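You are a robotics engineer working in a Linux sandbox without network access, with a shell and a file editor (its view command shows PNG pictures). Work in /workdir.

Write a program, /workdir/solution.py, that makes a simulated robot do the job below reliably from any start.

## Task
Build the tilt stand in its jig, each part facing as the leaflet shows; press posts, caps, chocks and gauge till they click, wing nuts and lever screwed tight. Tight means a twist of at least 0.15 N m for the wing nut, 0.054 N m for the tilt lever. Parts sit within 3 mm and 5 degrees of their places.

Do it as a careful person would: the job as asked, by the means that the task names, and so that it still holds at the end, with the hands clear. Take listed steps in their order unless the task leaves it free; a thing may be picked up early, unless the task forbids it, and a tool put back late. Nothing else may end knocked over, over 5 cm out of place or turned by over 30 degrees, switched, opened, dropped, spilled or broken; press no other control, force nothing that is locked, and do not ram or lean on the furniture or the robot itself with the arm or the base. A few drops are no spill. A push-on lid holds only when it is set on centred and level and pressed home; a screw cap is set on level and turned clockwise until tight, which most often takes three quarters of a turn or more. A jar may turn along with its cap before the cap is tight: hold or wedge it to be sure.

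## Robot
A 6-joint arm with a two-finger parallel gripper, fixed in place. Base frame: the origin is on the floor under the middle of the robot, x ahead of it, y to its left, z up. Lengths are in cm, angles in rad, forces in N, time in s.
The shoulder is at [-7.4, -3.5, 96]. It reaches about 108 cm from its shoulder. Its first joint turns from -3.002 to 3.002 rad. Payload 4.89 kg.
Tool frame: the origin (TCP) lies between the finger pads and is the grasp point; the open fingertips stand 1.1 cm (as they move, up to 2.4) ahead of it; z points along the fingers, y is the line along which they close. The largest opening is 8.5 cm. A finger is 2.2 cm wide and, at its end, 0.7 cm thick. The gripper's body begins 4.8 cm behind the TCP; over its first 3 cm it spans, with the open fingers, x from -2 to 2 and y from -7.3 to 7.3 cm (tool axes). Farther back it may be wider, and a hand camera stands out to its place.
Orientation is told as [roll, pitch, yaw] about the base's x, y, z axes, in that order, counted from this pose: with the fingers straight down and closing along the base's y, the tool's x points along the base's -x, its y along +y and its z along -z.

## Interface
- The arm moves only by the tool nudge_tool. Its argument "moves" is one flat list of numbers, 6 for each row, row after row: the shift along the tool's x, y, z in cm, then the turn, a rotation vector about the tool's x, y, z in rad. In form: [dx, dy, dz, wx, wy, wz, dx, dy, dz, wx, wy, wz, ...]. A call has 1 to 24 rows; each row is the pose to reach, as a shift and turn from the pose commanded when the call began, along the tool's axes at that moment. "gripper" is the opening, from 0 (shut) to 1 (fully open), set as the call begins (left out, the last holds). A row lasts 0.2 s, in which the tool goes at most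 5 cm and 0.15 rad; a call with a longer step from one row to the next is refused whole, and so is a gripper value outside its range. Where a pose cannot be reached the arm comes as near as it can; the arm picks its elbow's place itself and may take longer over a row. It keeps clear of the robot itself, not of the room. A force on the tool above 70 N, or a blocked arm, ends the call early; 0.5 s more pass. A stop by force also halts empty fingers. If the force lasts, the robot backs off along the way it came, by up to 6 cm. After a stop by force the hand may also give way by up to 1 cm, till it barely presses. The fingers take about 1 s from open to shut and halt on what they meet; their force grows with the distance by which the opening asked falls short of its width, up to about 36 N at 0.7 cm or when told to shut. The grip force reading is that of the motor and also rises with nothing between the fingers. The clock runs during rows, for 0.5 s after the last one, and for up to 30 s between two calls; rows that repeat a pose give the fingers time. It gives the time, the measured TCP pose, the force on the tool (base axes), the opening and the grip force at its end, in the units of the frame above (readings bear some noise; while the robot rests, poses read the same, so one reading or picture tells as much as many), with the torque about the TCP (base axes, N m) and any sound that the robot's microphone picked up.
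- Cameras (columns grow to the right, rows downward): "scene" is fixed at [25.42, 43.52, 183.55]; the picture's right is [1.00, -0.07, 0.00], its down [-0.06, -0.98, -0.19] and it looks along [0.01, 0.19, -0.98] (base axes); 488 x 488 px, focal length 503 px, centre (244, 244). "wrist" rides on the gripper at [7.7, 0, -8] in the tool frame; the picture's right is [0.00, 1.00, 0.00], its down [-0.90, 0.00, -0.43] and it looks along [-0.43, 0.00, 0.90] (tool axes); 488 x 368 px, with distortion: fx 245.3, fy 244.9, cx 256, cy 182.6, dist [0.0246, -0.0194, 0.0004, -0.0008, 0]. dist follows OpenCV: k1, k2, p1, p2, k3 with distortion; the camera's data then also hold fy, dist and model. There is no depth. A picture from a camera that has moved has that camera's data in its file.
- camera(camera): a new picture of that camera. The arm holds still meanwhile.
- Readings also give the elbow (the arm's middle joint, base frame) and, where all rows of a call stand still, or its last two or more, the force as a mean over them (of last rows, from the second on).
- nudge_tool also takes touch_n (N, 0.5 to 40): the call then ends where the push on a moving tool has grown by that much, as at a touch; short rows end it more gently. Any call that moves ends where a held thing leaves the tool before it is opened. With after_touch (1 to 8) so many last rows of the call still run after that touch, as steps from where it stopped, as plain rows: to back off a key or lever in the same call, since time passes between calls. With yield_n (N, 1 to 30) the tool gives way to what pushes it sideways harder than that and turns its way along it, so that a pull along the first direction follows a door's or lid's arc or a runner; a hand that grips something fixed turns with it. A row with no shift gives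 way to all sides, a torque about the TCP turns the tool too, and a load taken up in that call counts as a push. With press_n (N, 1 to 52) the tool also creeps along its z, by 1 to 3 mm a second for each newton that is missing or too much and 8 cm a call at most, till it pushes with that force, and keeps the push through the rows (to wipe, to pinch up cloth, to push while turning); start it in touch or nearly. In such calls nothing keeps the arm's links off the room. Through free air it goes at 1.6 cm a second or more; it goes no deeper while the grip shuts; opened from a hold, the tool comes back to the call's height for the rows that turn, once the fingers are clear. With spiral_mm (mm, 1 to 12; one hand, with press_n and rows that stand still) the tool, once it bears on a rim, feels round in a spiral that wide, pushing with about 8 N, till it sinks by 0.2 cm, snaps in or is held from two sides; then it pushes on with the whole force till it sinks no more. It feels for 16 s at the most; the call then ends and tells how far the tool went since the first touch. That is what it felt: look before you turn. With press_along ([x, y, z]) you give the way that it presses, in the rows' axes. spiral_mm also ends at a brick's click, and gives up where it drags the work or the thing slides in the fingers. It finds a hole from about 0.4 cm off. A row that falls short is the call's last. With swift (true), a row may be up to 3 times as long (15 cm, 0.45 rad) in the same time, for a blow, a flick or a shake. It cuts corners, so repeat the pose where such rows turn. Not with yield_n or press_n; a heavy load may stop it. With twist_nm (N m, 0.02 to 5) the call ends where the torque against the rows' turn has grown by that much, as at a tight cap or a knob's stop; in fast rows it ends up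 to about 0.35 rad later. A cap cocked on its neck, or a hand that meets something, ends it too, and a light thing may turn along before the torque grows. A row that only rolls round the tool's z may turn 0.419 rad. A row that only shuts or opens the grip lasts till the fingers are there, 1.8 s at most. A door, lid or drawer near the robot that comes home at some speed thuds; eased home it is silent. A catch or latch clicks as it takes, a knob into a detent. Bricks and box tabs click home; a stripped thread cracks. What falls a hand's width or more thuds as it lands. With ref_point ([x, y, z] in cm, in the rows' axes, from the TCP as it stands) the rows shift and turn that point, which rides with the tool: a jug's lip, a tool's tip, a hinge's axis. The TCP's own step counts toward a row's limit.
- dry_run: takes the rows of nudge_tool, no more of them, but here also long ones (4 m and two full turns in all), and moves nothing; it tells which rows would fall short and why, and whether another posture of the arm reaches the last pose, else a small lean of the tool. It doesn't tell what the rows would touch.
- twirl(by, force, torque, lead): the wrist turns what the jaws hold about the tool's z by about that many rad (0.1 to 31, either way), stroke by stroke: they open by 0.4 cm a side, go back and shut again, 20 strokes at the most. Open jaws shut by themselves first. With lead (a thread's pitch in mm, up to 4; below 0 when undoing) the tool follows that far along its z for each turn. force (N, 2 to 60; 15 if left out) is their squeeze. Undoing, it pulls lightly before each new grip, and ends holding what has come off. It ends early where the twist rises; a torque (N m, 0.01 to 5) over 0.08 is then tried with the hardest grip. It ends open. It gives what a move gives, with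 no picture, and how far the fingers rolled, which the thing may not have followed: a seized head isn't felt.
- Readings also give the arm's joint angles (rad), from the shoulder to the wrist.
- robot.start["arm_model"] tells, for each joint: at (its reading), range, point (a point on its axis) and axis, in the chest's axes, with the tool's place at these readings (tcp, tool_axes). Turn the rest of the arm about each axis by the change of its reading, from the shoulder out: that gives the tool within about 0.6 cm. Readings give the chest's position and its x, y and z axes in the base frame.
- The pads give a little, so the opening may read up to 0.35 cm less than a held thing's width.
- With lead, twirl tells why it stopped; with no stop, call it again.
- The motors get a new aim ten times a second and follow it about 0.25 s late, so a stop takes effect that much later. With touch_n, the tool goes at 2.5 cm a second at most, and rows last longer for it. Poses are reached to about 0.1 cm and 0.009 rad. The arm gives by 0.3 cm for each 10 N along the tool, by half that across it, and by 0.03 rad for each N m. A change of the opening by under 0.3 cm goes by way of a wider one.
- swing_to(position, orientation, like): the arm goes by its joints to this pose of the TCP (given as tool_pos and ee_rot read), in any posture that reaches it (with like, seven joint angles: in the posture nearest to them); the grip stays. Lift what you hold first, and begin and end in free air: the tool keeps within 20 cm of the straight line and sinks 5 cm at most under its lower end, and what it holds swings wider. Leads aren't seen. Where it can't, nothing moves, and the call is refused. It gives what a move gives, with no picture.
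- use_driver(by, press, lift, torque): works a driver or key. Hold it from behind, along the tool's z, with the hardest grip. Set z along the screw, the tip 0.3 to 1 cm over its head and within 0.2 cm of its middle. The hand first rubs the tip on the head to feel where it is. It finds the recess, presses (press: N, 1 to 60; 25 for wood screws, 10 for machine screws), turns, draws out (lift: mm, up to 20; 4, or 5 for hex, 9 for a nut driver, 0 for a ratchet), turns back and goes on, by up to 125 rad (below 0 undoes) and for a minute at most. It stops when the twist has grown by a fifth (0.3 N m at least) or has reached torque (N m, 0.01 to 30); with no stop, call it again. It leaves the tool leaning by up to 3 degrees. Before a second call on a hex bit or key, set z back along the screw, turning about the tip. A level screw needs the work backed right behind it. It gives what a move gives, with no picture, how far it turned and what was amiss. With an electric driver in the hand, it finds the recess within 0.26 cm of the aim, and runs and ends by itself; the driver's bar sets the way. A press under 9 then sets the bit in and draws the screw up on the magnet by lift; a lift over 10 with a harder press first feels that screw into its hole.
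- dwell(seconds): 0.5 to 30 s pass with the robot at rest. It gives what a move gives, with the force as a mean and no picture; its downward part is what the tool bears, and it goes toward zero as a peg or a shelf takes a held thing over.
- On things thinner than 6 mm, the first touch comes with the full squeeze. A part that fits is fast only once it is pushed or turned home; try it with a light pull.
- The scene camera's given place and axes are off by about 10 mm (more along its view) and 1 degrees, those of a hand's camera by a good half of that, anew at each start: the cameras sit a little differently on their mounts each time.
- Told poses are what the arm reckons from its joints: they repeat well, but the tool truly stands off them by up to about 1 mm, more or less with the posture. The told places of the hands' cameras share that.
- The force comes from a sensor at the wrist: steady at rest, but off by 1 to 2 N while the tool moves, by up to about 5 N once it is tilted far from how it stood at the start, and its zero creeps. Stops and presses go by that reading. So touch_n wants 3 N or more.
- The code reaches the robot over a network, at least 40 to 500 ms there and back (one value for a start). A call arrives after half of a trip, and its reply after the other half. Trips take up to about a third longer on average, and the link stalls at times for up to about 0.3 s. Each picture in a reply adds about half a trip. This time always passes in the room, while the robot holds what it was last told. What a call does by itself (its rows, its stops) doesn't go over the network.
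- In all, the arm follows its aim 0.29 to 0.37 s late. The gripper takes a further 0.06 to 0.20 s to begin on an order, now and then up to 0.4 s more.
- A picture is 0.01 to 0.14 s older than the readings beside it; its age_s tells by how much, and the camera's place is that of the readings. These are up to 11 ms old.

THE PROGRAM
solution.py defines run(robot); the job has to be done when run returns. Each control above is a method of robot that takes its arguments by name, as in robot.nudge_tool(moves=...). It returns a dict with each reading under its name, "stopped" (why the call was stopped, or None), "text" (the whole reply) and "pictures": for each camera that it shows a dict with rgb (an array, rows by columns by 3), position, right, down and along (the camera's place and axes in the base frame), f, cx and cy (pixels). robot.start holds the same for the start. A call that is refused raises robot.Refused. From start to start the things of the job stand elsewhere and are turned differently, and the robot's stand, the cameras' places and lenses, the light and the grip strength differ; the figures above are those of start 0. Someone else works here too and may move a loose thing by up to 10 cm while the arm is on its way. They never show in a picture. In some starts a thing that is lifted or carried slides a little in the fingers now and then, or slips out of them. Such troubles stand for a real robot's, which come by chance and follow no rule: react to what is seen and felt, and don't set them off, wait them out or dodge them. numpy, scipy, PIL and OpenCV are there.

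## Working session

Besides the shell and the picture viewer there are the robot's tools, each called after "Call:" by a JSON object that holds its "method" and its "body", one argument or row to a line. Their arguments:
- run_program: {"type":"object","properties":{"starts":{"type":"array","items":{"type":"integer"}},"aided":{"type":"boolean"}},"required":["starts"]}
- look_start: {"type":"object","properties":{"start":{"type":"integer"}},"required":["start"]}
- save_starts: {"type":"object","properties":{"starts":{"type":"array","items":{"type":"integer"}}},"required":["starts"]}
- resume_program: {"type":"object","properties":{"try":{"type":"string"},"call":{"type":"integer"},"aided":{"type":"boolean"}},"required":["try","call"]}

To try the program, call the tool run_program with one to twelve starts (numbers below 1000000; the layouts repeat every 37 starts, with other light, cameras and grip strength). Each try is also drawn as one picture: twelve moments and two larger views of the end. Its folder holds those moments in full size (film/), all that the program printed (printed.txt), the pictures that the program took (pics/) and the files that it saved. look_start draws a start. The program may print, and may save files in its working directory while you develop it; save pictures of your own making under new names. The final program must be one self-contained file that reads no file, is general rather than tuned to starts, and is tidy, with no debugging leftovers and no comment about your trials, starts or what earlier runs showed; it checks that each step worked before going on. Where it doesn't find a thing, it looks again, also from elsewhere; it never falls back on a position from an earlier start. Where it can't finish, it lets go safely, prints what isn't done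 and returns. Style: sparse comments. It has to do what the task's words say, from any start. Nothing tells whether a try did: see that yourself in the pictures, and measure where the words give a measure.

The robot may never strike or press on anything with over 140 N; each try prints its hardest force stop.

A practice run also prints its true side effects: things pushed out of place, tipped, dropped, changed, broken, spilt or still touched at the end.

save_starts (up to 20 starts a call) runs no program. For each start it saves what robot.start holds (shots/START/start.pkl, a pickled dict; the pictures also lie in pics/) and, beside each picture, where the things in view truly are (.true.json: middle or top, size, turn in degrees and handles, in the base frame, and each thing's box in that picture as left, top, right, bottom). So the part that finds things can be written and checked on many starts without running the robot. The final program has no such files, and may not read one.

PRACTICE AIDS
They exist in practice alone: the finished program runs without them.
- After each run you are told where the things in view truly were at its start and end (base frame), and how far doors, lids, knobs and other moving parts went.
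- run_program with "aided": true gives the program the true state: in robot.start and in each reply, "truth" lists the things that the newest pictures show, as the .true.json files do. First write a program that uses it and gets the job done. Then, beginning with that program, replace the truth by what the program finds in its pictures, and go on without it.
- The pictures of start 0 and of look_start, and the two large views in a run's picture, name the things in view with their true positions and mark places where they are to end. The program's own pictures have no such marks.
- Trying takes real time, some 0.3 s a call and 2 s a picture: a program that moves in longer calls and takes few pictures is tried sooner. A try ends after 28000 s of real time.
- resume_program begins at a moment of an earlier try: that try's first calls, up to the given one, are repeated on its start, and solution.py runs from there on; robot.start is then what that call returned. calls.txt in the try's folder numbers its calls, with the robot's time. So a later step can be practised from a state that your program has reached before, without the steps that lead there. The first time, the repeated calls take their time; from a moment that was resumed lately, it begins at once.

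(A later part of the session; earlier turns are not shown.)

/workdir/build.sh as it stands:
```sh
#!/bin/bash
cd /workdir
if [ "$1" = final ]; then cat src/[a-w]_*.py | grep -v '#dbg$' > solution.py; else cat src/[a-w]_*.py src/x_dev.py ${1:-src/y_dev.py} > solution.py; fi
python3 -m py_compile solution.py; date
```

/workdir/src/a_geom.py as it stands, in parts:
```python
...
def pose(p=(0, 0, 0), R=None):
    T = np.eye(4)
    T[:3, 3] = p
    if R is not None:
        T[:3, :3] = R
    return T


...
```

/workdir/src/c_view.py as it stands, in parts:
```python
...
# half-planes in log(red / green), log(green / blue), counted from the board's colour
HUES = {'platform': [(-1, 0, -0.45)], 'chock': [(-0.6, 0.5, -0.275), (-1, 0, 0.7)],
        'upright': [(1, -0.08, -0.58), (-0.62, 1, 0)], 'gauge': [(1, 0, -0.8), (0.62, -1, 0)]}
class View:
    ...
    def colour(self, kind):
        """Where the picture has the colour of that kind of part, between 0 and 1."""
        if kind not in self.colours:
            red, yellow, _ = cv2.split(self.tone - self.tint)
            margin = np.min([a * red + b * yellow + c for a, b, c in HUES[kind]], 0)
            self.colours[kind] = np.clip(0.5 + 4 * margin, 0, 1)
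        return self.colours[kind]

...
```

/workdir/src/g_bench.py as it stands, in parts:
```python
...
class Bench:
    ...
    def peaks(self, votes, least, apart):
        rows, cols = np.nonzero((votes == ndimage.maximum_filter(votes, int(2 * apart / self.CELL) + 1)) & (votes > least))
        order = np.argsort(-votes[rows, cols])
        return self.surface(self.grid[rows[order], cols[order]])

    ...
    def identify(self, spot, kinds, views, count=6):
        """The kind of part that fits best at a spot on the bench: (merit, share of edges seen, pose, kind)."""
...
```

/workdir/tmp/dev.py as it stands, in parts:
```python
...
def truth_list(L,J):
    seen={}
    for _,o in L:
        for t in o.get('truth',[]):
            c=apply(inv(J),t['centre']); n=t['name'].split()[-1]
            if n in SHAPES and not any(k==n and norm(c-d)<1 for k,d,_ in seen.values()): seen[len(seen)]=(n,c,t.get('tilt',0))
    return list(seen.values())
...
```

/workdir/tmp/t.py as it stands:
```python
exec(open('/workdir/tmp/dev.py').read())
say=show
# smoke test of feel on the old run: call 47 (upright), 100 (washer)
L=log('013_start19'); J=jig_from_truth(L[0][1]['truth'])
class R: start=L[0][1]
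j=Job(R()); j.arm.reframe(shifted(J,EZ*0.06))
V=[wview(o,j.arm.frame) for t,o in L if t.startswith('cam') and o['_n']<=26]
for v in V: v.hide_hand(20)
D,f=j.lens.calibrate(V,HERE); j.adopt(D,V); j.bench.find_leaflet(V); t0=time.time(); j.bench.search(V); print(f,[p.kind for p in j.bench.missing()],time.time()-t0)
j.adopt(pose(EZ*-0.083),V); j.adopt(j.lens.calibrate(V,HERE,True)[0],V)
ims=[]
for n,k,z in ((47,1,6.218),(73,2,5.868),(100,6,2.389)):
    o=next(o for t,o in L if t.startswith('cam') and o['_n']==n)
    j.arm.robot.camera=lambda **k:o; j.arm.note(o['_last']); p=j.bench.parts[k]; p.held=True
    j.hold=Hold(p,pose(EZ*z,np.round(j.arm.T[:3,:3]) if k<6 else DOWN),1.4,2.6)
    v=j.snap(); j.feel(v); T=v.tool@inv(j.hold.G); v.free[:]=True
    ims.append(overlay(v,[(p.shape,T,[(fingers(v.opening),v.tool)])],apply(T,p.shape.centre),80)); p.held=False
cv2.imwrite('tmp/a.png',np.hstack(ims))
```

View /workdir/tmp/a.png

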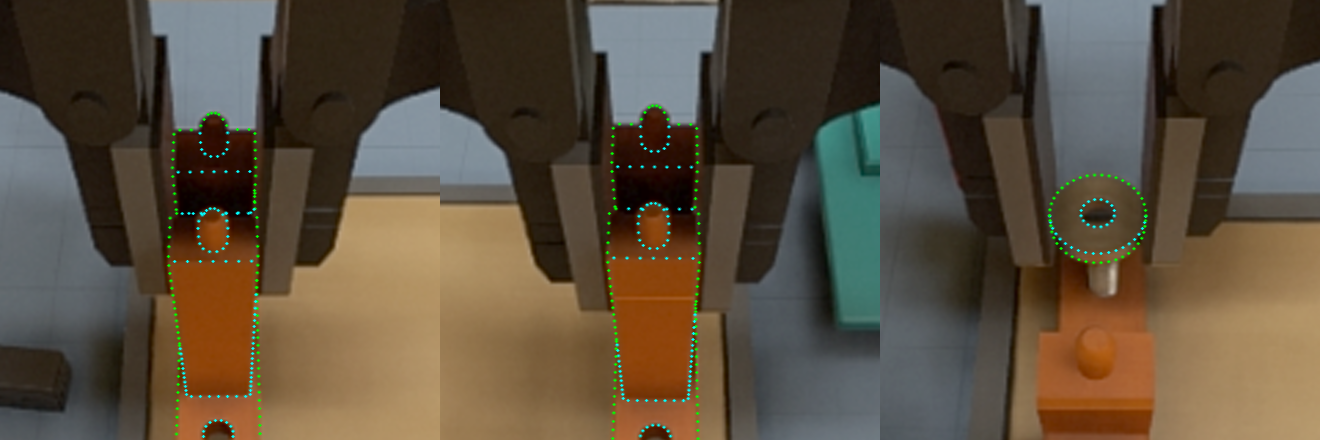

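```bash
cd /workdir && cat >> tmp/t.py <<'E'
b=j.bench
print([(k,c.round(1),t) for k,c,t in truth_list(L[:30],j.arm.frame) if k=='chock'])
votes=b.votes(V,[v.colour('chock') for v in V],0.8,0.5); print(votes.max(),b.peaks(votes,0.03,2))
for spot in b.peaks(votes,0.12,2)[:3]: print(b.identify(spot,['chock'],V)[:2])
print(j.lens.tint)
ims=[np.hstack([v.img[::-1,::-1,::-1],255*v.colour('chock')[::-1,::-1,None].repeat(3,2)]) for v in V[:1]+V[3:4]]
cv2.imwrite('tmp/a.png',np.vstack(ims))
E
python3 tmp/t.py
```

```text
0.675662006437122 ['chock', 'chock'] 19.802178621292114
    feel 96 0.78 [0.031 -0.057 0.013 -0.003 -0.012 0.003]
    feel 94 0.78 [-0.007 0.074 0.038 0.003 0.002 -0]
    feel 28 0.73 [0.104 0.03 0.022 0 -0.02 -0]
[('chock', array([-37.6,  -4.7,  -1.1]), 0), ('chock', array([-33.6,   3.8,   0.7]), 0)]
0.890208905730363 [[ 18.75    8.      2.296]
 [ 20.5    12.25    2.292]
 [ 25.25   13.      2.287]
 [-37.75   -4.5    -1.8  ]
 [-33.75    4.25    0.   ]
 [ 15.     13.75    2.296]
 [-39.    -17.25   -1.8  ]
 [-42.25  -17.25   -1.8  ]
 [-46.75  -17.     -1.8  ]
 [-29.25  -17.25   -1.8  ]]
(np.float64(-127.948503537971), np.float64(0.046699033010259))
(np.float64(-98.71255656596487), np.float64(0.14375374688793968))
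(np.float64(-26.155171777248626), np.float64(0.4001303075505871))
[-0.113 -0.084  4.543][ WARN:0@26.435] global loadsave.cpp:1063 imwrite_ Unsupported depth image for selected encoder is fallbacked to CV_8U.
```

View /workdir/tmp/a.png

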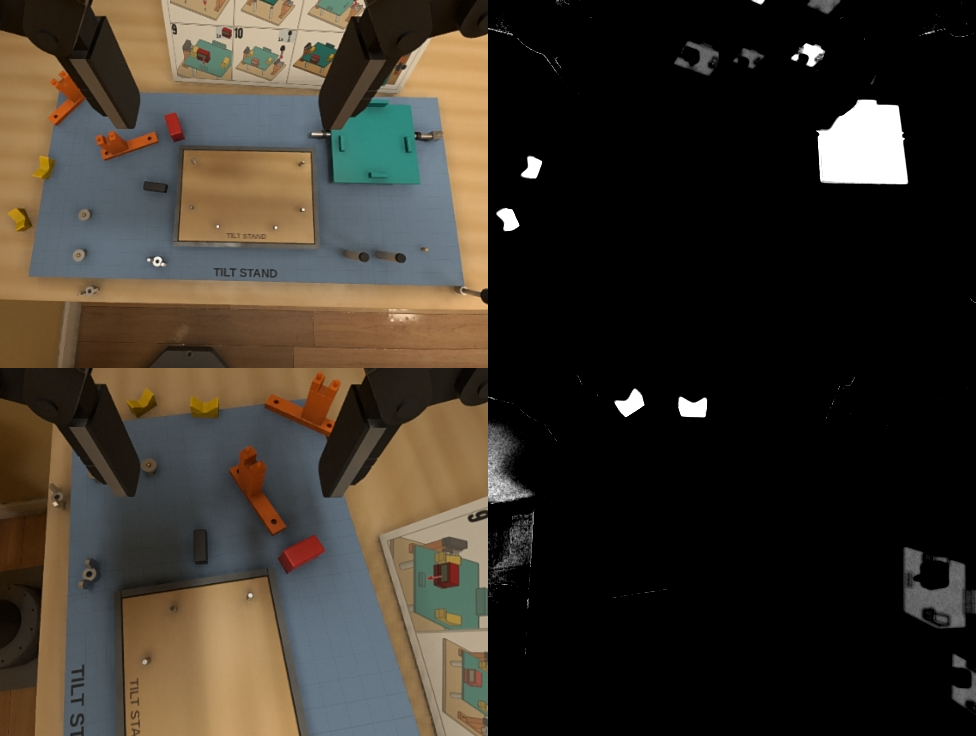

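```bash
cd /workdir && sed -i "s/'chock': \[(-0.6, 0.5, -0.275), (-1, 0, 0.7)\]/'chock': [(-0.6, 0.5, -0.275), (-1, 0, 0.7), (1, 0, 0.1)]/" src/c_view.py && cat >> tmp/t.py <<'E'
v=V[3]; m=v.colour('chock')[:80,100:250]>0.9; print(np.percentile((v.tone-v.tint)[:80,100:250][m],[2,50,98],axis=0))
E
python3 tmp/t.py 2>&1 | tail -14 | cut -c1-100; ./build.sh src/y_exp.py
```

```text
                    overwrite_input=overwrite_input,
                    method=method)
    r = func(a, **kwargs)
    result = _quantile(arr,
                       quantiles=q,
    ...<2 lines>...
                       out=out,
                       weights=wgt)
    slices_having_nans = np.isnan(arr[-1, ...])
                                  ~~~^^^^^^^^^
IndexError: index -1 is out of bounds for axis 0 with size 0
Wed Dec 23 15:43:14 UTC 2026
```

```bash
cd /workdir && sed -i 's/\[:80,100:250\]/[-80:,230:390]/g' tmp/t.py; python3 tmp/t.py 2>&1 | cut -c1-100
```

```text
[ WARN:0@22.177] global loadsave.cpp:1063 imwrite_ Unsupported depth image for selected encoder is f
0.675662006437122 [] 17.27105164527893
    feel 96 0.78 [0.031 -0.057 0.013 -0.003 -0.012 0.003]
    feel 94 0.78 [-0.007 0.074 0.038 0.003 0.002 -0]
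    feel 28 0.73 [0.104 0.03 0.022 0 -0.02 -0]
[('chock', array([-37.6,  -4.7,  -1.1]), 0), ('chock', array([-33.6,   3.8,   0.7]), 0)]
0.06947179029178006 [[-34.5    5.25  -1.8 ]
 [-39.   -17.25  -1.8 ]
 [-36.25  -7.    -1.8 ]
 [-34.5   -0.25  -1.8 ]
 [-42.25 -17.25  -1.8 ]
 [-46.75 -17.    -1.8 ]
 [-29.25 -17.25  -1.8 ]]
[-0.113 -0.084  4.543]
[[ 0.385  1.309 -1.532]
 [ 0.427  2.266 -0.717]
 [ 0.545  3.2   -0.147]]
```

Call:
{"method": "run_program", "body": {
  "starts": [3,14,0,23,33,7,18,10,5,17,4,30],
  "aided": true
}}

```text
start 3: the program ran to its end; ended at 985 s after 579 calls; force stops 0; side effects: none; picture: runs/014_start3/film.png
truly, at the start (base frame, cm): bearing upright middle [56.6, 30.5, 78.9], turned -45.0 degrees; thick washer middle [45.8, 34.2, 76.8], turned -45.0 degrees; bearing upright middle [47.8, 29.6, 78.9], turned 156.0 degrees; thick washer middle [50.1, 38.5, 76.8], turned -45.0 degrees; tilt platform middle [92.4, 14.2, 78.0], turned -45.0 degrees; wing nut middle [69.2, 40.3, 76.7], turned -30.0 degrees; rest post middle [76.0, 5.3, 78.5], turned -45.0 degrees; wing nut middle [35.9, 35.5, 74.9], turned -169.0 degrees; rest post middle [79.5, 1.8, 78.5], turned -45.0 degrees; bearing cap middle [61.7, 42.2, 76.5], turned -64.0 degrees; wheel chock middle [84.4, 29.8, 76.6], turned 139.0 degrees; bearing cap middle [59.8, 15.3, 76.5], turned -67.0 degrees; wheel chock middle [36.5, 42.4, 74.8], turned -102.0 degrees; angle gauge middle [56.9, 56.8, 77.3], turned 27.0 degrees; tilt lever middle [81.5, 7.9, 79.2], turned 130.0 degrees
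truly, at the end (base frame, cm): bearing upright middle [66.0, 30.4, 79.8], turned -46.0 degrees; thick washer middle [45.8, 34.2, 76.8], turned -45.0 degrees; bearing upright middle [78.4, 17.8, 79.8], turned -46.0 degrees; thick washer middle [50.1, 38.5, 76.8], turned -45.0 degrees; tilt platform middle [70.4, 21.4, 82.5], turned -46.0 degrees; wing nut middle [69.2, 40.3, 76.7], turned -30.0 degrees; wing nut middle [35.9, 35.5, 74.9], turned -169.0 degrees; bearing cap middle [77.2, 16.7, 83.0], turned -45.0 degrees; wheel chock middle [65.9, 25.4, 83.5], turned -46.0 degrees; bearing cap middle [64.9, 29.3, 83.0], turned 134.0 degrees; wheel chock middle [73.3, 17.9, 83.5], turned 134.0 degrees; angle gauge middle [65.9, 18.0, 84.1], turned -46.0 degrees; tilt lever middle [78.5, 15.4, 85.8], turned -16.0 degrees; stand base middle [71.1, 23.0, 77.3], turned -45.0 degrees; blue project board middle [72.8, 24.8, 75.8], turned -45.0 degrees; tilt stand leaflet middle [94.2, 45.9, 87.3], turned -46.0 degrees
575 t980 STRIP lever [0.23 0.17 0.24 0.28 0.19 0.11 0.34 0.24 0.17 0.24 0.25 0.19 0.14 0.3 0.23 0.15 0.24 0.26 0.16 0.13 0.32 0.23 0.15 0.25 0.27 0.19 0.1 0.32 0.23 0.18]
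cpu 52 real 1500

start 14: the program ran to its end; ended at 731 s after 459 calls; force stops 0; side effects: none; picture: runs/014_start14/film.png
truly, at the start (base frame, cm): bearing upright middle [14.1, 88.1, 78.9], turned 6.0 degrees; thick washer middle [13.2, 61.5, 76.8], turned 0.0 degrees; bearing upright middle [6.2, 75.1, 78.9], turned 77.0 degrees; thick washer middle [13.2, 67.7, 76.8], turned 0.0 degrees; tilt platform middle [60.3, 80.4, 78.0], turned 0.0 degrees; wing nut middle [2.5, 81.1, 74.9], turned 26.0 degrees; rest post middle [55.0, 62.5, 78.5], turned 0.0 degrees; wing nut middle [30.4, 56.4, 74.9], turned -10.0 degrees; rest post middle [60.0, 62.5, 78.5], turned 0.0 degrees; bearing cap middle [26.5, 56.7, 75.7], turned -177.0 degrees; wheel chock middle [24.6, 78.2, 76.6], turned 106.0 degrees; bearing cap middle [15.8, 80.6, 76.5], turned -112.0 degrees; wheel chock middle [30.6, 84.5, 76.6], turned 20.0 degrees; angle gauge middle [0.5, 60.6, 75.5], turned 64.0 degrees; tilt lever middle [45.4, 86.2, 79.2], turned -88.0 degrees
truly, at the end (base frame, cm): bearing upright middle [30.1, 73.2, 79.8], turned 0.0 degrees; thick washer middle [13.2, 61.5, 76.8], turned 0.0 degrees; bearing upright middle [47.8, 73.1, 79.8], turned 0.0 degrees; thick washer middle [13.2, 67.7, 76.8], turned 0.0 degrees; tilt platform middle [39.7, 69.9, 82.5], turned 0.0 degrees; wing nut middle [2.5, 81.1, 74.9], turned 26.0 degrees; wing nut middle [30.4, 56.4, 74.9], turned -10.0 degrees; bearing cap middle [47.8, 71.5, 83.0], turned 179.0 degrees; wheel chock middle [33.6, 69.6, 83.5], turned 0.0 degrees; bearing cap middle [30.1, 71.6, 83.0], turned 180.0 degrees; wheel chock middle [44.2, 69.5, 83.5], turned 0.0 degrees; angle gauge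 middle [38.8, 64.3, 84.1], turned 0.0 degrees; tilt lever middle [49.6, 71.5, 85.8], turned -113.0 degrees; stand base middle [39.0, 71.5, 77.3], turned 0.0 degrees; blue project board middle [39.0, 74.0, 75.8], turned 0.0 degrees; tilt stand leaflet middle [40.5, 104.9, 87.3], turned 7.0 degrees
cpu 57 real 1075

start 0: the program ran to its end; ended at 609 s after 421 calls; force stops 0; side effects: none; picture: runs/014_start0/film.png
truly, at the start (base frame, cm): bearing upright middle [9.0, 56.0, 77.1], turned 94.0 degrees; thick washer middle [3.2, 61.5, 76.8], turned 0.0 degrees; bearing upright middle [-9.0, 75.6, 78.0], turned -127.0 degrees; thick washer middle [3.2, 67.7, 76.8], turned 0.0 degrees; tilt platform middle [50.3, 80.4, 78.0], turned 0.0 degrees; wing nut middle [16.6, 84.6, 76.7], turned -55.0 degrees; rest post middle [45.0, 62.5, 78.5], turned 0.0 degrees; wing nut middle [16.5, 56.1, 74.6], turned 4.0 degrees; rest post middle [50.0, 62.5, 78.5], turned 0.0 degrees; bearing cap middle [8.6, 72.4, 76.5], turned -124.0 degrees; wheel chock middle [-9.8, 81.1, 74.8], turned 106.0 degrees; bearing cap middle [-9.8, 67.3, 74.7], turned -165.0 degrees; wheel chock middle [5.3, 80.8, 76.6], turned -10.0 degrees; angle gauge middle [24.3, 56.5, 75.5], turned 172.0 degrees; tilt lever middle [66.4, 70.1, 74.9], turned 118.0 degrees
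truly, at the end (base frame, cm): bearing upright middle [20.2, 73.1, 79.8], turned 0.0 degrees; thick washer middle [3.2, 61.5, 76.8], turned 0.0 degrees; bearing upright middle [37.8, 73.2, 79.8], turned 0.0 degrees; thick washer middle [3.2, 67.7, 76.8], turned 0.0 degrees; tilt platform middle [29.8, 70.0, 82.5], turned 0.0 degrees; wing nut middle [16.6, 84.6, 76.7], turned -55.0 degrees; wing nut middle [16.5, 56.1, 74.6], turned 4.0 degrees; bearing cap middle [20.2, 71.5, 83.0], turned -180.0 degrees; wheel chock middle [34.3, 69.6, 83.5], turned 0.0 degrees; bearing cap middle [37.8, 71.6, 83.0], turned 180.0 degrees; wheel chock middle [23.7, 69.5, 83.5], turned 0.0 degrees; angle gauge middle [29.0, 64.4, 84.1], turned -179.0 degrees; tilt lever middle [66.4, 70.1, 74.9], turned 118.0 degrees; stand base middle [29.0, 71.5, 77.3], turned 0.0 degrees; blue project board middle [29.0, 74.0, 75.8], turned 0.0 degrees
Stopped: no hold on a lever. Not done: lever
cpu 49 real 898

start 23: the program ran to its end; ended at 722 s after 451 calls; force stops 0; side effects: none; picture: runs/014_start23/film.png
truly, at the start (base frame, cm): bearing upright middle [42.9, 53.0, 78.9], turned -130.0 degrees; thick washer middle [8.2, 56.5, 76.8], turned 0.0 degrees; bearing upright middle [8.0, 70.8, 78.9], turned 12.0 degrees; thick washer middle [8.2, 62.7, 76.8], turned 0.0 degrees; tilt platform middle [55.3, 75.4, 78.0], turned 0.0 degrees; wing nut middle [19.5, 60.6, 76.7], turned -118.0 degrees; rest post middle [50.0, 57.5, 78.5], turned 0.0 degrees; wing nut middle [7.9, 86.7, 74.9], turned -111.0 degrees; rest post middle [55.0, 57.5, 78.5], turned 0.0 degrees; bearing cap middle [18.9, 79.7, 76.5], turned -33.0 degrees; wheel chock middle [24.6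, 84.0, 76.6], turned 102.0 degrees; bearing cap middle [12.9, 62.6, 76.5], turned 108.0 degrees; wheel chock middle [31.8, 78.5, 76.6], turned -152.0 degrees; angle gauge middle [-5.1, 67.9, 75.9], turned -141.0 degrees; tilt lever middle [71.7, 58.6, 77.4], turned 77.0 degrees; stand base middle [34.0, 66.5, 77.3], turned 0.0 degrees
truly, at the end (base frame, cm): bearing upright middle [42.2, 67.8, 79.9], turned 0.0 degrees; thick washer middle [8.2, 56.5, 76.8], turned 0.0 degrees; bearing upright middle [25.0, 68.2, 79.9], turned 0.0 degrees; thick washer middle [8.2, 62.7, 76.8], turned 0.0 degrees; tilt platform middle [34.4, 64.7, 82.6], turned -1.0 degrees; wing nut middle [19.5, 60.6, 76.7], turned -118.0 degrees; bearing cap middle [42.9, 66.1, 83.2], turned -1.0 degrees; wheel chock middle [38.9, 64.2, 83.6], turned 179.0 degrees; bearing cap middle [24.8, 66.6, 83.2], turned 0.0 degrees; wheel chock middle [28.3, 64.4, 83.5], turned -1.0 degrees; angle gauge middle [33.5, 59.1, 84.1], turned -1.0 degrees; tilt lever middle [44.3, 66.0, 86.1], turned -80.0 degrees; stand base middle [34.1, 66.5, 77.3], turned 0.0 degrees; blue project board middle [34.0, 69.0, 75.8], turned 0.0 degrees; tilt stand leaflet middle [45.1, 96.5, 87.3], turned 0.0 degrees
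412 t662 STRIP lever [0.34 0.21 0.17 0.26 0.32 0.19 0.14 0.37 0.28 0.16 0.31 0.31 0.22 0.17 0.33 0.25 0.15 0.3 0.29 0.21 0.15 0.37 0.24 0.17 0.28 0.33 0.21 0.14 0.36 0.25]
Stopped: the place of the lever is not where it was. Not done: lever
cpu 48 real 1128

start 33: the program ran to its end; ended at 726 s after 419 calls; force stops 0; side effects: none; picture: runs/014_start33/film.png
truly, at the start (base frame, cm): bearing upright middle [27.7, 47.8, 78.1], turned -126.0 degrees; thick washer middle [31.6, 34.2, 76.8], turned -45.0 degrees; bearing upright middle [46.7, 55.3, 78.9], turned 91.0 degrees; thick washer middle [36.0, 38.5, 76.8], turned -45.0 degrees; tilt platform middle [78.3, 14.2, 78.0], turned -45.0 degrees; wing nut middle [33.2, 28.9, 76.7], turned -7.0 degrees; rest post middle [61.9, 5.3, 78.5], turned -45.0 degrees; wing nut middle [36.1, 25.0, 76.7], turned -80.0 degrees; rest post middle [65.4, 1.8, 78.5], turned -45.0 degrees; bearing cap middle [45.0, 31.4, 76.5], turned -77.0 degrees; wheel chock middle [58.8, 36.8, 76.6], turned 141.0 degrees; bearing cap middle [66.0, 29.8, 76.5], turned 15.0 degrees; wheel chock middle [39.0, 19.5, 74.8], turned -152.0 degrees; angle gauge middle [22.1, 41.9, 75.0], turned -94.0 degrees; tilt lever middle [55.9, 8.2, 79.2], turned -110.0 degrees; stand base middle [56.9, 23.0, 77.3], turned -45.0 degrees
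truly, at the end (base frame, cm): bearing upright middle [64.3, 17.8, 79.8], turned -45.0 degrees; thick washer middle [31.6, 34.2, 76.8], turned -45.0 degrees; bearing upright middle [51.9, 30.4, 79.8], turned -45.0 degrees; thick washer middle [35.8, 39.3, 76.6], turned -42.0 degrees; tilt platform middle [56.3, 21.3, 82.5], turned -45.0 degrees; wing nut middle [33.2, 28.9, 76.7], turned -7.0 degrees; wing nut middle [36.1, 25.0, 76.7], turned -80.0 degrees; bearing cap middle [50.7, 29.2, 83.0], turned 135.0 degrees; wheel chock middle [51.8, 25.3, 83.5], turned -45.0 degrees; bearing cap middle [63.1, 16.7, 83.0], turned -45.0 degrees; wheel chock middle [59.2, 17.8, 83.5], turned 135.0 degrees; angle gauge middle [51.8, 17.9, 84.1], turned -46.0 degrees; tilt lever middle [64.4, 15.3, 85.8], turned 48.0 degrees; stand base middle [56.9, 23.0, 77.3], turned -45.0 degrees; blue project board middle [58.7, 24.7, 75.8], turned -45.0 degrees; tilt stand leaflet middle [85.8, 40.4, 87.3], turned -37.0 degrees
cpu 50 real 1074

start 7: the program ran to its end; ended at 635 s after 401 calls; force stops 0; side effects: none; picture: runs/014_start7/film.png
truly, at the start (base frame, cm): bearing upright middle [44.8, 50.1, 78.9], turned -106.0 degrees; thick washer middle [42.2, 37.7, 76.8], turned -45.0 degrees; bearing upright middle [48.6, 32.5, 78.9], turned 64.0 degrees; thick washer middle [46.6, 42.1, 76.8], turned -45.0 degrees; tilt platform middle [88.9, 17.7, 78.0], turned -45.0 degrees; wing nut middle [53.5, 37.3, 76.7], turned 146.0 degrees; rest post middle [72.5, 8.8, 78.5], turned -45.0 degrees; wing nut middle [74.3, 34.6, 76.7], turned 91.0 degrees; rest post middle [76.0, 5.3, 78.5], turned -45.0 degrees; bearing cap middle [39.1, 31.3,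 74.7], turned 38.0 degrees; wheel chock middle [46.5, 58.3, 74.8], turned 21.0 degrees; bearing cap middle [35.6, 50.4, 74.7], turned 149.0 degrees; wheel chock middle [80.4, 32.7, 76.6], turned -7.0 degrees; angle gauge middle [55.1, 59.6, 77.3], turned 82.0 degrees; tilt lever middle [58.8, 15.1, 77.4], turned -2.0 degrees; stand base middle [67.5, 26.5, 77.3], turned -45.0 degrees
truly, at the end (base frame, cm): bearing upright middle [74.9, 21.4, 79.8], turned -46.0 degrees; thick washer middle [42.2, 37.7, 76.8], turned -45.0 degrees; bearing upright middle [62.5, 33.9, 79.8], turned -45.0 degrees; thick washer middle [46.6, 42.1, 76.8], turned -45.0 degrees; tilt platform middle [67.0, 24.8, 82.5], turned -46.0 degrees; wing nut middle [53.5, 37.3, 76.7], turned 146.0 degrees; wing nut middle [74.3, 34.6, 76.7], turned 91.0 degrees; bearing cap middle [73.7, 20.2, 83.0], turned -45.0 degrees; wheel chock middle [69.9, 21.3, 83.5], turned -45.0 degrees; bearing cap middle [61.4, 32.8, 83.0], turned -45.0 degrees; wheel chock middle [62.4, 28.9, 83.5], turned 134.0 degrees; angle gauge middle [62.4, 21.5, 84.1], turned -46.0 degrees; tilt lever middle [75.1, 18.8, 85.8], turned 60.0 degrees; stand base middle [67.6, 26.5, 77.3], turned -45.0 degrees; blue project board middle [69.3, 28.3, 75.8], turned -45.0 degrees; tilt stand leaflet middle [85.1, 51.7, 87.3], turned -45.0 degrees
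cpu 50 real 986

start 18: the program ran to its end; ended at 669 s after 428 calls; force stops 0; side effects: none; picture: runs/014_start18/film.png
truly, at the start (base frame, cm): bearing upright middle [0.9, 71.1, 78.9], turned 74.0 degrees; thick washer middle [8.2, 61.5, 76.8], turned 0.0 degrees; bearing upright middle [45.8, 58.1, 78.9], turned -91.0 degrees; thick washer middle [8.2, 67.7, 76.8], turned 0.0 degrees; tilt platform middle [55.3, 80.4, 78.0], turned 0.0 degrees; wing nut middle [-5.7, 63.2, 74.9], turned 106.0 degrees; rest post middle [50.0, 62.5, 78.5], turned 0.0 degrees; wing nut middle [0.6, 82.3, 76.7], turned 35.0 degrees; rest post middle [55.0, 62.5, 78.5], turned 0.0 degrees; bearing cap middle [14.5, 86.7, 76.5], turned 167.0 degrees; wheel chock middle [47.0, 69.6, 76.6], turned -7.0 degrees; bearing cap middle [22.2, 86.2, 76.5], turned -4.0 degrees; wheel chock middle [14.8, 72.7, 76.6], turned 79.0 degrees; angle gauge middle [30.5, 87.5, 77.3], turned 160.0 degrees; tilt lever middle [71.5, 64.4, 75.0], turned -98.0 degrees
truly, at the end (base frame, cm): bearing upright middle [25.2, 73.2, 79.8], turned 0.0 degrees; thick washer middle [8.2, 61.5, 76.8], turned 0.0 degrees; bearing upright middle [42.9, 73.1, 79.8], turned 0.0 degrees; thick washer middle [8.2, 67.7, 76.8], turned 0.0 degrees; tilt platform middle [34.7, 69.9, 82.5], turned 0.0 degrees; wing nut middle [-5.7, 63.2, 74.9], turned 106.0 degrees; wing nut middle [0.6, 82.3, 76.7], turned 35.0 degrees; bearing cap middle [42.8, 71.5, 83.0], turned 180.0 degrees; wheel chock middle [28.6, 69.6, 83.5], turned 0.0 degrees; bearing cap middle [25.2, 71.6, 83.0], turned 0.0 degrees; wheel chock middle [39.2, 69.5, 83.5], turned -1.0 degrees; angle gauge middle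 [33.9, 64.3, 84.1], turned 0.0 degrees; tilt lever middle [44.7, 71.5, 85.8], turned -13.0 degrees; stand base middle [34.0, 71.5, 77.3], turned 0.0 degrees; blue project board middle [34.0, 74.0, 75.8], turned 0.0 degrees; tilt stand leaflet middle [36.4, 103.9, 87.3], turned 2.0 degrees
cpu 46 real 1009

start 10: the program ran to its end; ended at 678 s after 410 calls; force stops 0; side effects: none; picture: runs/014_start10/film.png
truly, at the start (base frame, cm): bearing upright middle [47.5, 42.4, 78.9], turned 17.0 degrees; thick washer middle [42.2, 51.8, 76.8], turned -45.0 degrees; bearing upright middle [52.1, 52.8, 78.9], turned 138.0 degrees; thick washer middle [46.6, 56.2, 76.8], turned -45.0 degrees; tilt platform middle [91.2, 26.9, 77.8], turned -126.0 degrees; wing nut middle [35.4, 52.7, 74.9], turned -37.0 degrees; rest post middle [72.5, 23.0, 78.5], turned -45.0 degrees; wing nut middle [61.6, 60.6, 76.7], turned -131.0 degrees; rest post middle [76.0, 19.4, 78.5], turned -45.0 degrees; bearing cap middle [55.4, 68.7, 76.5], turned 15.0 degrees; wheel chock middle [54.3, 75.0, 76.6], turned 103.0 degrees; bearing cap middle [77.7, 49.1, 76.5], turned -126.0 degrees; wheel chock middle [35.1, 62.0, 74.8], turned -111.0 degrees; angle gauge middle [57.5, 34.3, 77.3], turned 59.0 degrees; tilt lever middle [77.4, 10.5, 77.4], turned -87.0 degrees
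truly, at the end (base frame, cm): bearing upright middle [74.9, 35.5, 79.8], turned -45.0 degrees; thick washer middle [42.2, 51.8, 76.8], turned -45.0 degrees; bearing upright middle [62.5, 48.0, 79.8], turned -45.0 degrees; thick washer middle [46.6, 56.2, 76.8], turned -45.0 degrees; tilt platform middle [67.0, 38.9, 82.5], turned -45.0 degrees; wing nut middle [35.4, 52.7, 74.9], turned -37.0 degrees; wing nut middle [61.6, 60.6, 76.7], turned -131.0 degrees; bearing cap middle [73.8, 34.4, 83.0], turned -46.0 degrees; wheel chock middle [62.5, 43.0, 83.5], turned 135.0 degrees; bearing cap middle [61.3, 46.9, 83.0], turned -46.0 degrees; wheel chock middle [69.9, 35.4, 83.5], turned -46.0 degrees; angle gauge middle [62.5, 35.5, 84.1], turned -45.0 degrees; tilt lever middle [75.1, 33.0, 85.8], turned -29.0 degrees; stand base middle [67.6, 40.7, 77.3], turned -45.0 degrees; blue project board middle [69.3, 42.4, 75.8], turned -45.0 degrees; tilt stand leaflet middle [92.7, 63.8, 87.3], turned -56.0 degrees
cpu 47 real 1017

start 5: the program ran to its end; ended at 316 s after 186 calls; force stops 0; side effects: none; picture: runs/014_start5/film.png
truly, at the start (base frame, cm): bearing upright middle [45.4, 57.8, 77.1], turned -14.0 degrees; thick washer middle [45.8, 41.2, 76.8], turned -45.0 degrees; bearing upright middle [52.6, 31.6, 78.9], turned -115.0 degrees; thick washer middle [50.1, 45.6, 76.8], turned -45.0 degrees; tilt platform middle [92.4, 21.3, 78.0], turned -45.0 degrees; wing nut middle [56.0, 64.1, 74.9], turned 53.0 degrees; rest post middle [76.0, 12.4, 78.5], turned -45.0 degrees; wing nut middle [76.3, 40.7, 76.7], turned -171.0 degrees; rest post middle [79.5, 8.8, 78.5], turned -45.0 degrees; bearing cap middle [43.0,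 45.1, 76.5], turned -170.0 degrees; wheel chock middle [64.7, 61.0, 76.6], turned -164.0 degrees; bearing cap middle [67.3, 64.5, 74.7], turned -152.0 degrees; wheel chock middle [52.8, 40.7, 76.6], turned -86.0 degrees; angle gauge middle [69.7, 55.6, 77.3], turned -40.0 degrees; tilt lever middle [82.3, 14.7, 79.2], turned -135.0 degrees; stand base middle [71.1, 30.1, 77.3], turned -45.0 degrees
truly, at the end (base frame, cm): bearing upright middle [45.4, 57.8, 77.1], turned -14.0 degrees; thick washer middle [45.8, 41.2, 76.8], turned -45.0 degrees; thick washer middle [50.9, 52.8, 75.9], turned -119.0 degrees; tilt platform middle [92.4, 21.3, 78.0], turned -45.0 degrees; rest post middle [76.0, 12.4, 78.5], turned -45.0 degrees; wing nut middle [76.3, 40.7, 76.7], turned -171.0 degrees; rest post middle [79.5, 8.8, 78.5], turned -45.0 degrees; bearing cap middle [43.0, 45.1, 76.5], turned -170.0 degrees; wheel chock middle [64.7, 61.0, 76.6], turned -164.0 degrees; bearing cap middle [67.3, 64.5, 74.7], turned -152.0 degrees; wheel chock middle [52.8, 40.7, 76.6], turned -86.0 degrees; angle gauge middle [69.7, 55.7, 77.3], turned -40.0 degrees; tilt lever middle [82.3, 14.7, 79.2], turned -135.0 degrees; stand base middle [71.1, 30.1, 77.3], turned -45.0 degrees; blue project board middle [72.8, 31.8, 75.8], turned -45.0 degrees; tilt stand leaflet middle [91.8, 52.6, 87.3], turned -44.0 degrees
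69 t126 VARIANT a -0.083 1.7 3.9 0.18 -0.053 lifted (1.7, 1.7)
88 t158 VARIANT b -0.064 1.66 9.8 0.29 -0.034 lifted (1.66, 1.66)
107 t187 VARIANT c -0.064 1.66 9 4.49 -0.054 lifted 1.66
126 t218 VARIANT e -0.073 1.63 28.2 -0.03 -0.033 lifted 1.63
146 t250 VARIANT g -0.034 1.63 32.8 0.22 -0.004 lifted 1.63
165 t282 VARIANT d -0.073 1.63 32.7 10.16 -0.043 lifted 1.63
183 t312 VARIANT f -0.083 1.63 31.8 0.99 -0.053 lifted 1.63
cpu 30 real 508

start 17: the program ran to its end; ended at 285 s after 186 calls; force stops 0; side effects: none; picture: runs/014_start17/film.png
truly, at the start (base frame, cm): bearing upright middle [54.4, 59.2, 78.9], turned -23.0 degrees; thick washer middle [42.2, 44.8, 76.8], turned -45.0 degrees; bearing upright middle [45.5, 65.1, 77.1], turned 105.0 degrees; thick washer middle [46.6, 49.1, 76.8], turned -45.0 degrees; tilt platform middle [89.7, 22.8, 78.0], turned -38.0 degrees; wing nut middle [53.1, 33.0, 76.7], turned -125.0 degrees; rest post middle [72.5, 15.9, 78.5], turned -45.0 degrees; wing nut middle [60.7, 23.3, 76.7], turned -9.0 degrees; rest post middle [76.0, 12.4, 78.5], turned -45.0 degrees; bearing cap middle [38.0, 57.5, 74.7], turned 66.0 degrees; wheel chock middle [54.4, 67.9, 76.6], turned -79.0 degrees; bearing cap middle [71.2, 49.3, 76.5], turned 150.0 degrees; wheel chock middle [55.4, 45.5, 76.6], turned 4.0 degrees; angle gauge middle [46.9, 35.7, 77.3], turned -58.0 degrees; tilt lever middle [75.2, 21.8, 79.2], turned 2.0 degrees; stand base middle [67.5, 33.6, 77.3], turned -45.0 degrees
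truly, at the end (base frame, cm): bearing upright middle [54.4, 59.2, 78.9], turned -23.0 degrees; thick washer middle [42.2, 44.8, 76.8], turned -45.0 degrees; bearing upright middle [45.5, 65.1, 77.1], turned 105.0 degrees; thick washer middle [60.3, 54.6, 75.9], turned 103.0 degrees; tilt platform middle [89.7, 22.8, 78.0], turned -38.0 degrees; rest post middle [72.5, 15.9, 78.5], turned -45.0 degrees; wing nut middle [60.7, 23.3, 76.7], turned -9.0 degrees; rest post middle [76.0, 12.4, 78.5], turned -45.0 degrees; bearing cap middle [38.0, 57.5, 74.7], turned 66.0 degrees; wheel chock middle [54.4, 67.9, 76.6], turned -79.0 degrees; bearing cap middle [71.2, 49.3, 76.5], turned 150.0 degrees; wheel chock middle [55.4, 45.5, 76.6], turned 4.0 degrees; tilt lever middle [75.2, 21.8, 79.2], turned 2.0 degrees; blue project board middle [69.3, 35.4, 75.8], turned -45.0 degrees; stand base middle [67.5, 33.6, 77.3], turned -45.0 degrees; tilt stand leaflet middle [90.6, 55.1, 87.3], turned -47.0 degrees
69 t116 VARIANT c -0.061 1.68 6.5 4.81 -0.041 lifted 1.68
89 t144 VARIANT g -0.06 1.65 20.8 1.82 -0.03 lifted 1.65
108 t171 VARIANT e -0.041 1.65 18.5 0.39 -0.001 lifted 1.65
127 t199 VARIANT a -0.04 1.68 1.7 0.6 -0.01 lifted (1.68, 1.65)
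146 t226 VARIANT b -0.061 1.68 8.5 1.74 -0.021 lifted (1.68, 1.65)
164 t254 VARIANT f -0.041 1.65 20.5 1.07 0.009 lifted 1.65
183 t281 VARIANT d -0.051 1.65 20.4 10.03 -0.031 lifted 1.65
cpu 31 real 452

start 4: the program ran to its end; ended at 679 s after 319 calls; force stops 0; side effects: none; picture: runs/014_start4/film.png
truly, at the start (base frame, cm): bearing upright middle [48.1, 41.2, 78.9], turned -80.0 degrees; thick washer middle [38.7, 41.2, 76.8], turned -45.0 degrees; bearing upright middle [47.8, 58.2, 78.9], turned -71.0 degrees; thick washer middle [43.1, 45.6, 76.8], turned -45.0 degrees; tilt platform middle [85.3, 21.3, 78.0], turned -45.0 degrees; wing nut middle [43.9, 63.7, 74.9], turned -111.0 degrees; rest post middle [68.9, 12.4, 78.5], turned -45.0 degrees; wing nut middle [36.0, 36.4, 74.7], turned 118.0 degrees; rest post middle [72.5, 8.8, 78.5], turned -45.0 degrees; bearing cap middle [39.2, 48.1, 76.5], turned -136.0 degrees; wheel chock middle [64.5, 44.8, 76.6], turned 135.0 degrees; bearing cap middle [71.0, 41.7, 76.5], turned 139.0 degrees; wheel chock middle [45.7, 26.7, 74.8], turned -152.0 degrees; angle gauge middle [32.5, 44.3, 77.3], turned -16.0 degrees; tilt lever middle [60.3, 13.1, 77.4], turned 133.0 degrees; stand base middle [64.0, 30.1, 77.3], turned -45.0 degrees
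truly, at the end (base frame, cm): bearing upright middle [58.2, 36.5, 80.8], turned -43.0 degrees; thick washer middle [73.4, 27.2, 77.8], turned -81.0 degrees; bearing upright middle [71.1, 24.6, 80.2], turned -43.0 degrees; thick washer middle [60.5, 39.1, 78.5], turned -81.0 degrees; tilt platform middle [85.2, 20.9, 78.0], turned -45.0 degrees; wing nut middle [60.5, 39.1, 79.6], turned 78.0 degrees; rest post middle [68.8, 11.9, 78.5], turned -45.0 degrees; wing nut middle [36.0, 36.4, 74.7], turned 118.0 degrees; rest post middle [72.4, 8.4, 78.5], turned -45.0 degrees; bearing cap middle [38.9, 47.5, 76.5], turned -135.0 degrees; wheel chock middle [64.2, 44.3, 76.6], turned 136.0 degrees; bearing cap middle [70.7, 41.3, 76.5], turned 139.0 degrees; wheel chock middle [45.6, 26.7, 74.8], turned -150.0 degrees; angle gauge middle [32.2, 43.7, 77.3], turned -16.0 degrees; tilt lever middle [60.3, 13.1, 77.4], turned 133.0 degrees; stand base middle [63.4, 29.3, 78.1], turned -43.0 degrees
214 t474 STRIP left wing nut [0.41 0.54 0.61 0.75 0.76 0.82 0.92 0.91 0.96 1.09 1.18 1.28 1.36 1.4 0.81 0.72 0.06 0.03 0.01 0.02 0.15 0.14 0.08 0.03 -0.04 -0.07 -0.1 -0.17 -0.19 -0.2]
Stopped: no hold on a nut. Not done: left wing nut, right wing nut
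cpu 84 real 1130

start 30: the program ran to its end; ended at 602 s after 301 calls; force stops 0; side effects: none; picture: runs/014_start30/film.png
truly, at the start (base frame, cm): bearing upright middle [39.2, 48.2, 78.9], turned -111.0 degrees; thick washer middle [13.2, 51.5, 76.8], turned 0.0 degrees; bearing upright middle [7.4, 74.3, 78.9], turned 79.0 degrees; thick washer middle [13.2, 57.7, 76.8], turned 0.0 degrees; tilt platform middle [60.3, 70.4, 78.0], turned 0.0 degrees; wing nut middle [5.2, 60.5, 76.7], turned 118.0 degrees; rest post middle [55.0, 52.5, 78.5], turned 0.0 degrees; wing nut middle [10.0, 81.3, 75.1], turned -60.0 degrees; rest post middle [60.0, 52.5, 78.5], turned 0.0 degrees; bearing cap middle [12.8, 62.7, 76.5], turned 143.0 degrees; wheel chock middle [35.6, 77.4, 76.6], turned 89.0 degrees; bearing cap middle [24.9, 73.2, 76.5], turned -42.0 degrees; wheel chock middle [43.5, 75.0, 76.6], turned -59.0 degrees; angle gauge middle [23.8, 49.0, 77.3], turned -175.0 degrees; tilt lever middle [71.6, 49.7, 79.2], turned -18.0 degrees
truly, at the end (base frame, cm): bearing upright middle [30.2, 63.1, 79.8], turned 0.0 degrees; thick washer middle [47.8, 66.7, 77.6], turned 53.0 degrees; bearing upright middle [47.8, 63.1, 79.8], turned 0.0 degrees; thick washer middle [30.2, 66.7, 77.6], turned -143.0 degrees; tilt platform middle [60.3, 70.4, 78.0], turned 0.0 degrees; wing nut middle [47.8, 66.6, 78.7], turned 1.0 degrees; rest post middle [55.0, 52.5, 78.5], turned 0.0 degrees; wing nut middle [30.2, 66.7, 78.7], turned 14.0 degrees; rest post middle [60.0, 52.5, 78.5], turned 0.0 degrees; bearing cap middle [12.8, 62.7, 76.5], turned 143.0 degrees; wheel chock middle [35.6, 77.4, 76.6], turned 89.0 degrees; bearing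 cap middle [24.9, 73.2, 76.5], turned -42.0 degrees; wheel chock middle [43.5, 75.0, 76.6], turned -59.0 degrees; angle gauge middle [23.8, 49.0, 77.3], turned -175.0 degrees; tilt lever middle [71.6, 49.7, 79.2], turned -18.0 degrees; stand base middle [39.0, 61.5, 77.3], turned 0.0 degrees
cpu 47 real 1083
```

```bash
cd /workdir; cat > tmp/n.sh <<'E'
#!/bin/bash
# n.sh run [from] [to]
grep -v -e "spot \[" -e "> stopped in row .*: the force on the tool changed" /workdir/runs/$1/notes.txt | sed 's/; the commanded pose.*//; s/| stopped in row.*//' | awk -v a=${2:-0} -v b=${3:-99999} '$1>=a && $1<=b' | cut -c1-${W:-150}
E
chmod +x tmp/n.sh; tmp/n.sh 014_start0 85
```

```text
86 t138 grip upright 1.4 1.41 0.028 0.018 [0.75 0.43 0.19]
90 t149 feel 105 0.77 [0.038 0.012 0.046 0.002 -0.004 0.002]
90 t149 host [-0.057 0.038 -0.009 -0 -0 0] 300 313
95 t155 down 0 2.106 2.15 [0.5 -0.7 -0] [-0.01 0.06]
97 t156 feel 107 0.76 [-0.023 -0.013 0.004 0.001 0.001 -0.001]
97 t156 host [-0.045 0.04 0.002 -0 -0 0.001] 298 310
102 t166 down 1 0.112 2.15 [0.6 0.2 0.9] [-0.092 -0.017]
105 t169 SITS right upright [-0.133 -0.001 0.089 -0.005 0.001 -0.005] 153 196
111 t177 inspect post 59 0.72 0.852 [16.001 -8.987 2.689] 0
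111 t177 plan True 1.29 2.49 2.49 value -0.115 slant 0 0 G [0 0 5.649] to [-4.53 -5.2 0.8] 0
113 t180 last look [0.023 -0.012 -0.012 0.001 0.003 -0] 45 53
122 t191 grip post 1.29 1.29 0.058 -0.048 [-0.22 -0.17 0.85]
125 t197 feel 24 0.66 [-0.041 0.013 -0.035 0.001 -0.002 -0]
125 t197 host [-0.045 0.069 0.08 0 -0.001 0.002] 287 305
130 t204 down 0 0.758 0.97 [0.2 -0.2 -0.2] [-0.021 0.047]
131 t206    > heard: snap
131 t206 press 12 -0.032 [-0.239 -2.18 7.64] 1
135 t211 SITS left post [-0.057 0.031 -0.032 0.003 0 -0.002] 36 51
141 t220 inspect post 62 0.75 0.788 [20.993 -8.995 2.689] 0
141 t220 plan True 1.29 2.49 2.49 value -0.115 slant 0 0 G [0 0 4.949] to [4.53 -5.2 0.8] 0
143 t223 last look [-0.031 -0.002 -0.01 0.001 -0.004 0] 45 55
147 t229 grip post 1.29 1.29 -0.011 0.015 [0.39 -0.19 0.66]
150 t233 feel 22 0.62 [-0.014 -0.032 -0.036 -0.001 -0.007 -0]
150 t233 host [-0.039 0.04 0.055 0.001 -0 0.001] 284 298
155 t241    > heard: snap 
155 t241 down 0 0.04 0.97 [0.8 -0.2 1] [-0.03 -0.078]
158 t244 SITS right post [0.007 0.059 -0.032 -0.001 -0.003 0] 34 50
164 t252 inspect platform 416 0.74 9 [21.314 8.915 2.268] 0.002
164 t252 plan True 0.57 1.77 1.77 value -0.485 slant 0.655 0.654 G [-1.653 4.905 3.679] to [0 0 5.8] 0
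166 t258 last look [-0.062 0.035 0.034 -0.002 0 -0.002] 272 335
173 t267 grip platform 0.57 0.6 0.007 -0.017 [2.29 0.801 -0.25]
176 t272 feel 151 0.75 [-0.013 0.061 -0.011 0.008 -0 0.001]
176 t272 host [-0.067 0.029 0.055 0 -0 0.001] 44 45
181 t280 down 0 0.156 1 [2.4 0.701 -1.6] [-0.004 0.039]
184 t283 SITS platform [-0.059 0.073 0.194 -0.005 -0.002 -0.001] 264 331
190 t290 inspect cap 107 0.89 0.172 [-20.405 0.925 0.674] 0
190 t290 plan True 1.38 2.58 2.58 value -0.279 slant 0 0.002 G [0 -0 3.008] to [-8.866 0.009 6.479] 0.002
192 t294 last look [-0.005 -0.011 0.003 0.002 -0 0.004] 48 61
200 t304 grip cap 1.38 1.41 -0.043 0.044 [0.78 -0.34 0.09]
203 t309 feel 37 0.79 [0.03 0.026 -0.029 -0.01 -0 -0.001]
203 t309 host [0.046 -0.011 -0.006 0 -0 0.002] 81 93
208 t316    > heard: snap 
208 t316 down 0 0.028 0.6 [0.4 0.7 0.6] [0.007 -0.034]
211 t319 SITS left cap [0.031 0.023 -0.061 0.001 -0.001 -0.011] 55 63
217 t328 inspect cap 100 0.83 0.501 [-38.802 -4.178 -1.126] 0
217 t328 plan True 3.58 4.78 4.78 value -0.444 slant 0 0.005 G [0 0 2.614] to [8.723 0.029 6.489] 0.005
219 t329 last look [-0.027 -0.001 -0.003 0 0.001 0.008] 69 76
227 t340 grip cap 3.58 3.6 0.064 -0.027 [0.36 -0.33 0.76]
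230 t346 feel 48 0.81 [0.053 0.021 -0.034 0.001 0.009 -0.001]
230 t346 host [0.053 0.044 -0.004 0 -0 0.004] 67 94
235 t353    > heard: snap 
235 t353 down 0 -0.014 0.6 [-0.3 -0 1.3] [0.013 -0.007]
238 t356 SITS right cap [0.091 0.006 -0.013 -0 -0.001 0.005] 68 78
244 t365 inspect chock 159 0.75 9 [-23.709 9.344 0.871] 0
244 t365 plan True 1.6 2.8 2.8 value -0.186 slant 0 0.005 G [0 -0 2.775] to [-5.342 -1.945 6.795] 0.005
246 t369 last look [-0.021 0.04 -0.006 -0.002 0 -0.004] 67 100
255 t380 grip chock 1.6 1.59 -0.046 0.041 [-0.04 -0.11 1.5]
258 t385 feel 42 0.63 [-0.023 -0.001 -0.05 -0 -0.001 -0.004]
258 t385 host [0.086 -0.052 -0.015 -0 -0 -0.001] 205 266
263 t392    > heard: snap 
263 t392 down 0 -0.019 0.65 [0.6 -0.6 0.2] [-0.033 -0.004]
266 t395 SITS left chock [-0.047 0.031 0.005 -0.003 0 0.007] 69 101
272 t404 inspect chock 116 0.71 9 [-38.848 9.651 -1.002] 1.571
272 t404 plan False 3.5 4.7 4.7 value -1.075 slant 0.262 1.089 G [2.007 -0 1.802] to [-30.191 8 0.175] 0.22
274 t407 last look [-0.005 -0.011 0.049 -0.002 -0.002 0] 70 107
285 t421 grip chock 3.5 3.48 0.082 -0.03 [-0.45 -0.29 0.54]
289 t432 feel 71 0.83 [-0.02 -0.024 -0.023 -0.001 -0.01 -0.002]
291 t436 set down 0.036 [3.699 2.502 -0.6]
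299 t447 inspect chock 151 0.81 9 [-30.115 7.919 0.874] 0
299 t447 plan True 1.6 2.8 2.8 value -0.186 slant 0 0.005 G [0 -0 2.775] to [5.237 -1.902 6.813] 0.005
301 t450 last look [0.007 0.058 -0.008 -0.003 0 0.001] 70 100
310 t462 grip chock 1.6 1.59 0.03 0.012 [0.21 -0.19 0.68]
313 t468 feel 44 0.66 [-0.019 -0.066 -0.004 0.004 0 -0.001]
313 t468 host [0.046 -0.037 0.009 0 0.001 0.004] 203 269
318 t475    > heard: snap 
318 t475 down 0 0.001 0.65 [-0 0.4 0.7] [-0.016 -0.017]
321 t478 SITS right chock [-0.084 0.082 0.018 -0.004 0 -0.002] 65 101
327 t486 inspect gauge 97 0.84 0 [-4.719 -15.006 -0.335] 0
327 t486 plan True 3.78 4.98 4.98 value -0.287 slant 0 0.005 G [0 -0 4.451] to [-0.031 -7.123 6.831] 0.005
329 t489 last look [-0.002 0.031 -0.003 0.001 -0 0.004] 62 73
337 t500 grip gauge 3.78 3.81 -0.009 0.008 [0.46 0.24 0.66]
340 t504 feel 44 0.7 [-0.004 0.046 -0.058 0.028 -0.001 -0.005]
340 t504 host [0.063 0.05 -0.048 0 -0 0] 148 205
345 t512    > heard: snap 
345 t512 down 0 0.023 0.68 [0.9 -0.1 1.9] [-0.025 -0.012]
348 t515 SITS gauge [0.053 0.049 -0.015 0.002 0 -0.005] 72 94
354 t523 inspect lever 99 0.74 9 [37.36 -1.44 -0.916] 1.481
360 t532 inspect lever 104 0.76 9 [37.345 -1.432 -0.906] 1.481
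366 t539 inspect lever 103 0.75 9 [37.37 -1.435 -0.928] 1.481
372 t547 inspect lever 103 0.75 9 [37.352 -1.436 -0.899] 1.481
378 t554 inspect lever 105 0.76 9 [37.367 -1.438 -0.892] 1.479
384 t561 inspect lever 101 0.75 9 [37.353 -1.449 -0.896] 1.484
390 t569 inspect lever 103 0.75 9 [37.358 -1.437 -0.881] 1.483
396 t576 inspect lever 104 0.76 9 [37.336 -1.454 -0.894] 1.479
402 t584 inspect lever 104 0.76 9 [37.364 -1.432 -0.915] 1.48
408 t592 inspect lever 103 0.75 9 [37.359 -1.443 -0.908] 1.48
414 t599 inspect lever 103 0.76 9 [37.361 -1.44 -0.917] 1.483
420 t606 inspect lever 109 0.78 9 [37.36 -1.427 -0.916] 1.481
```

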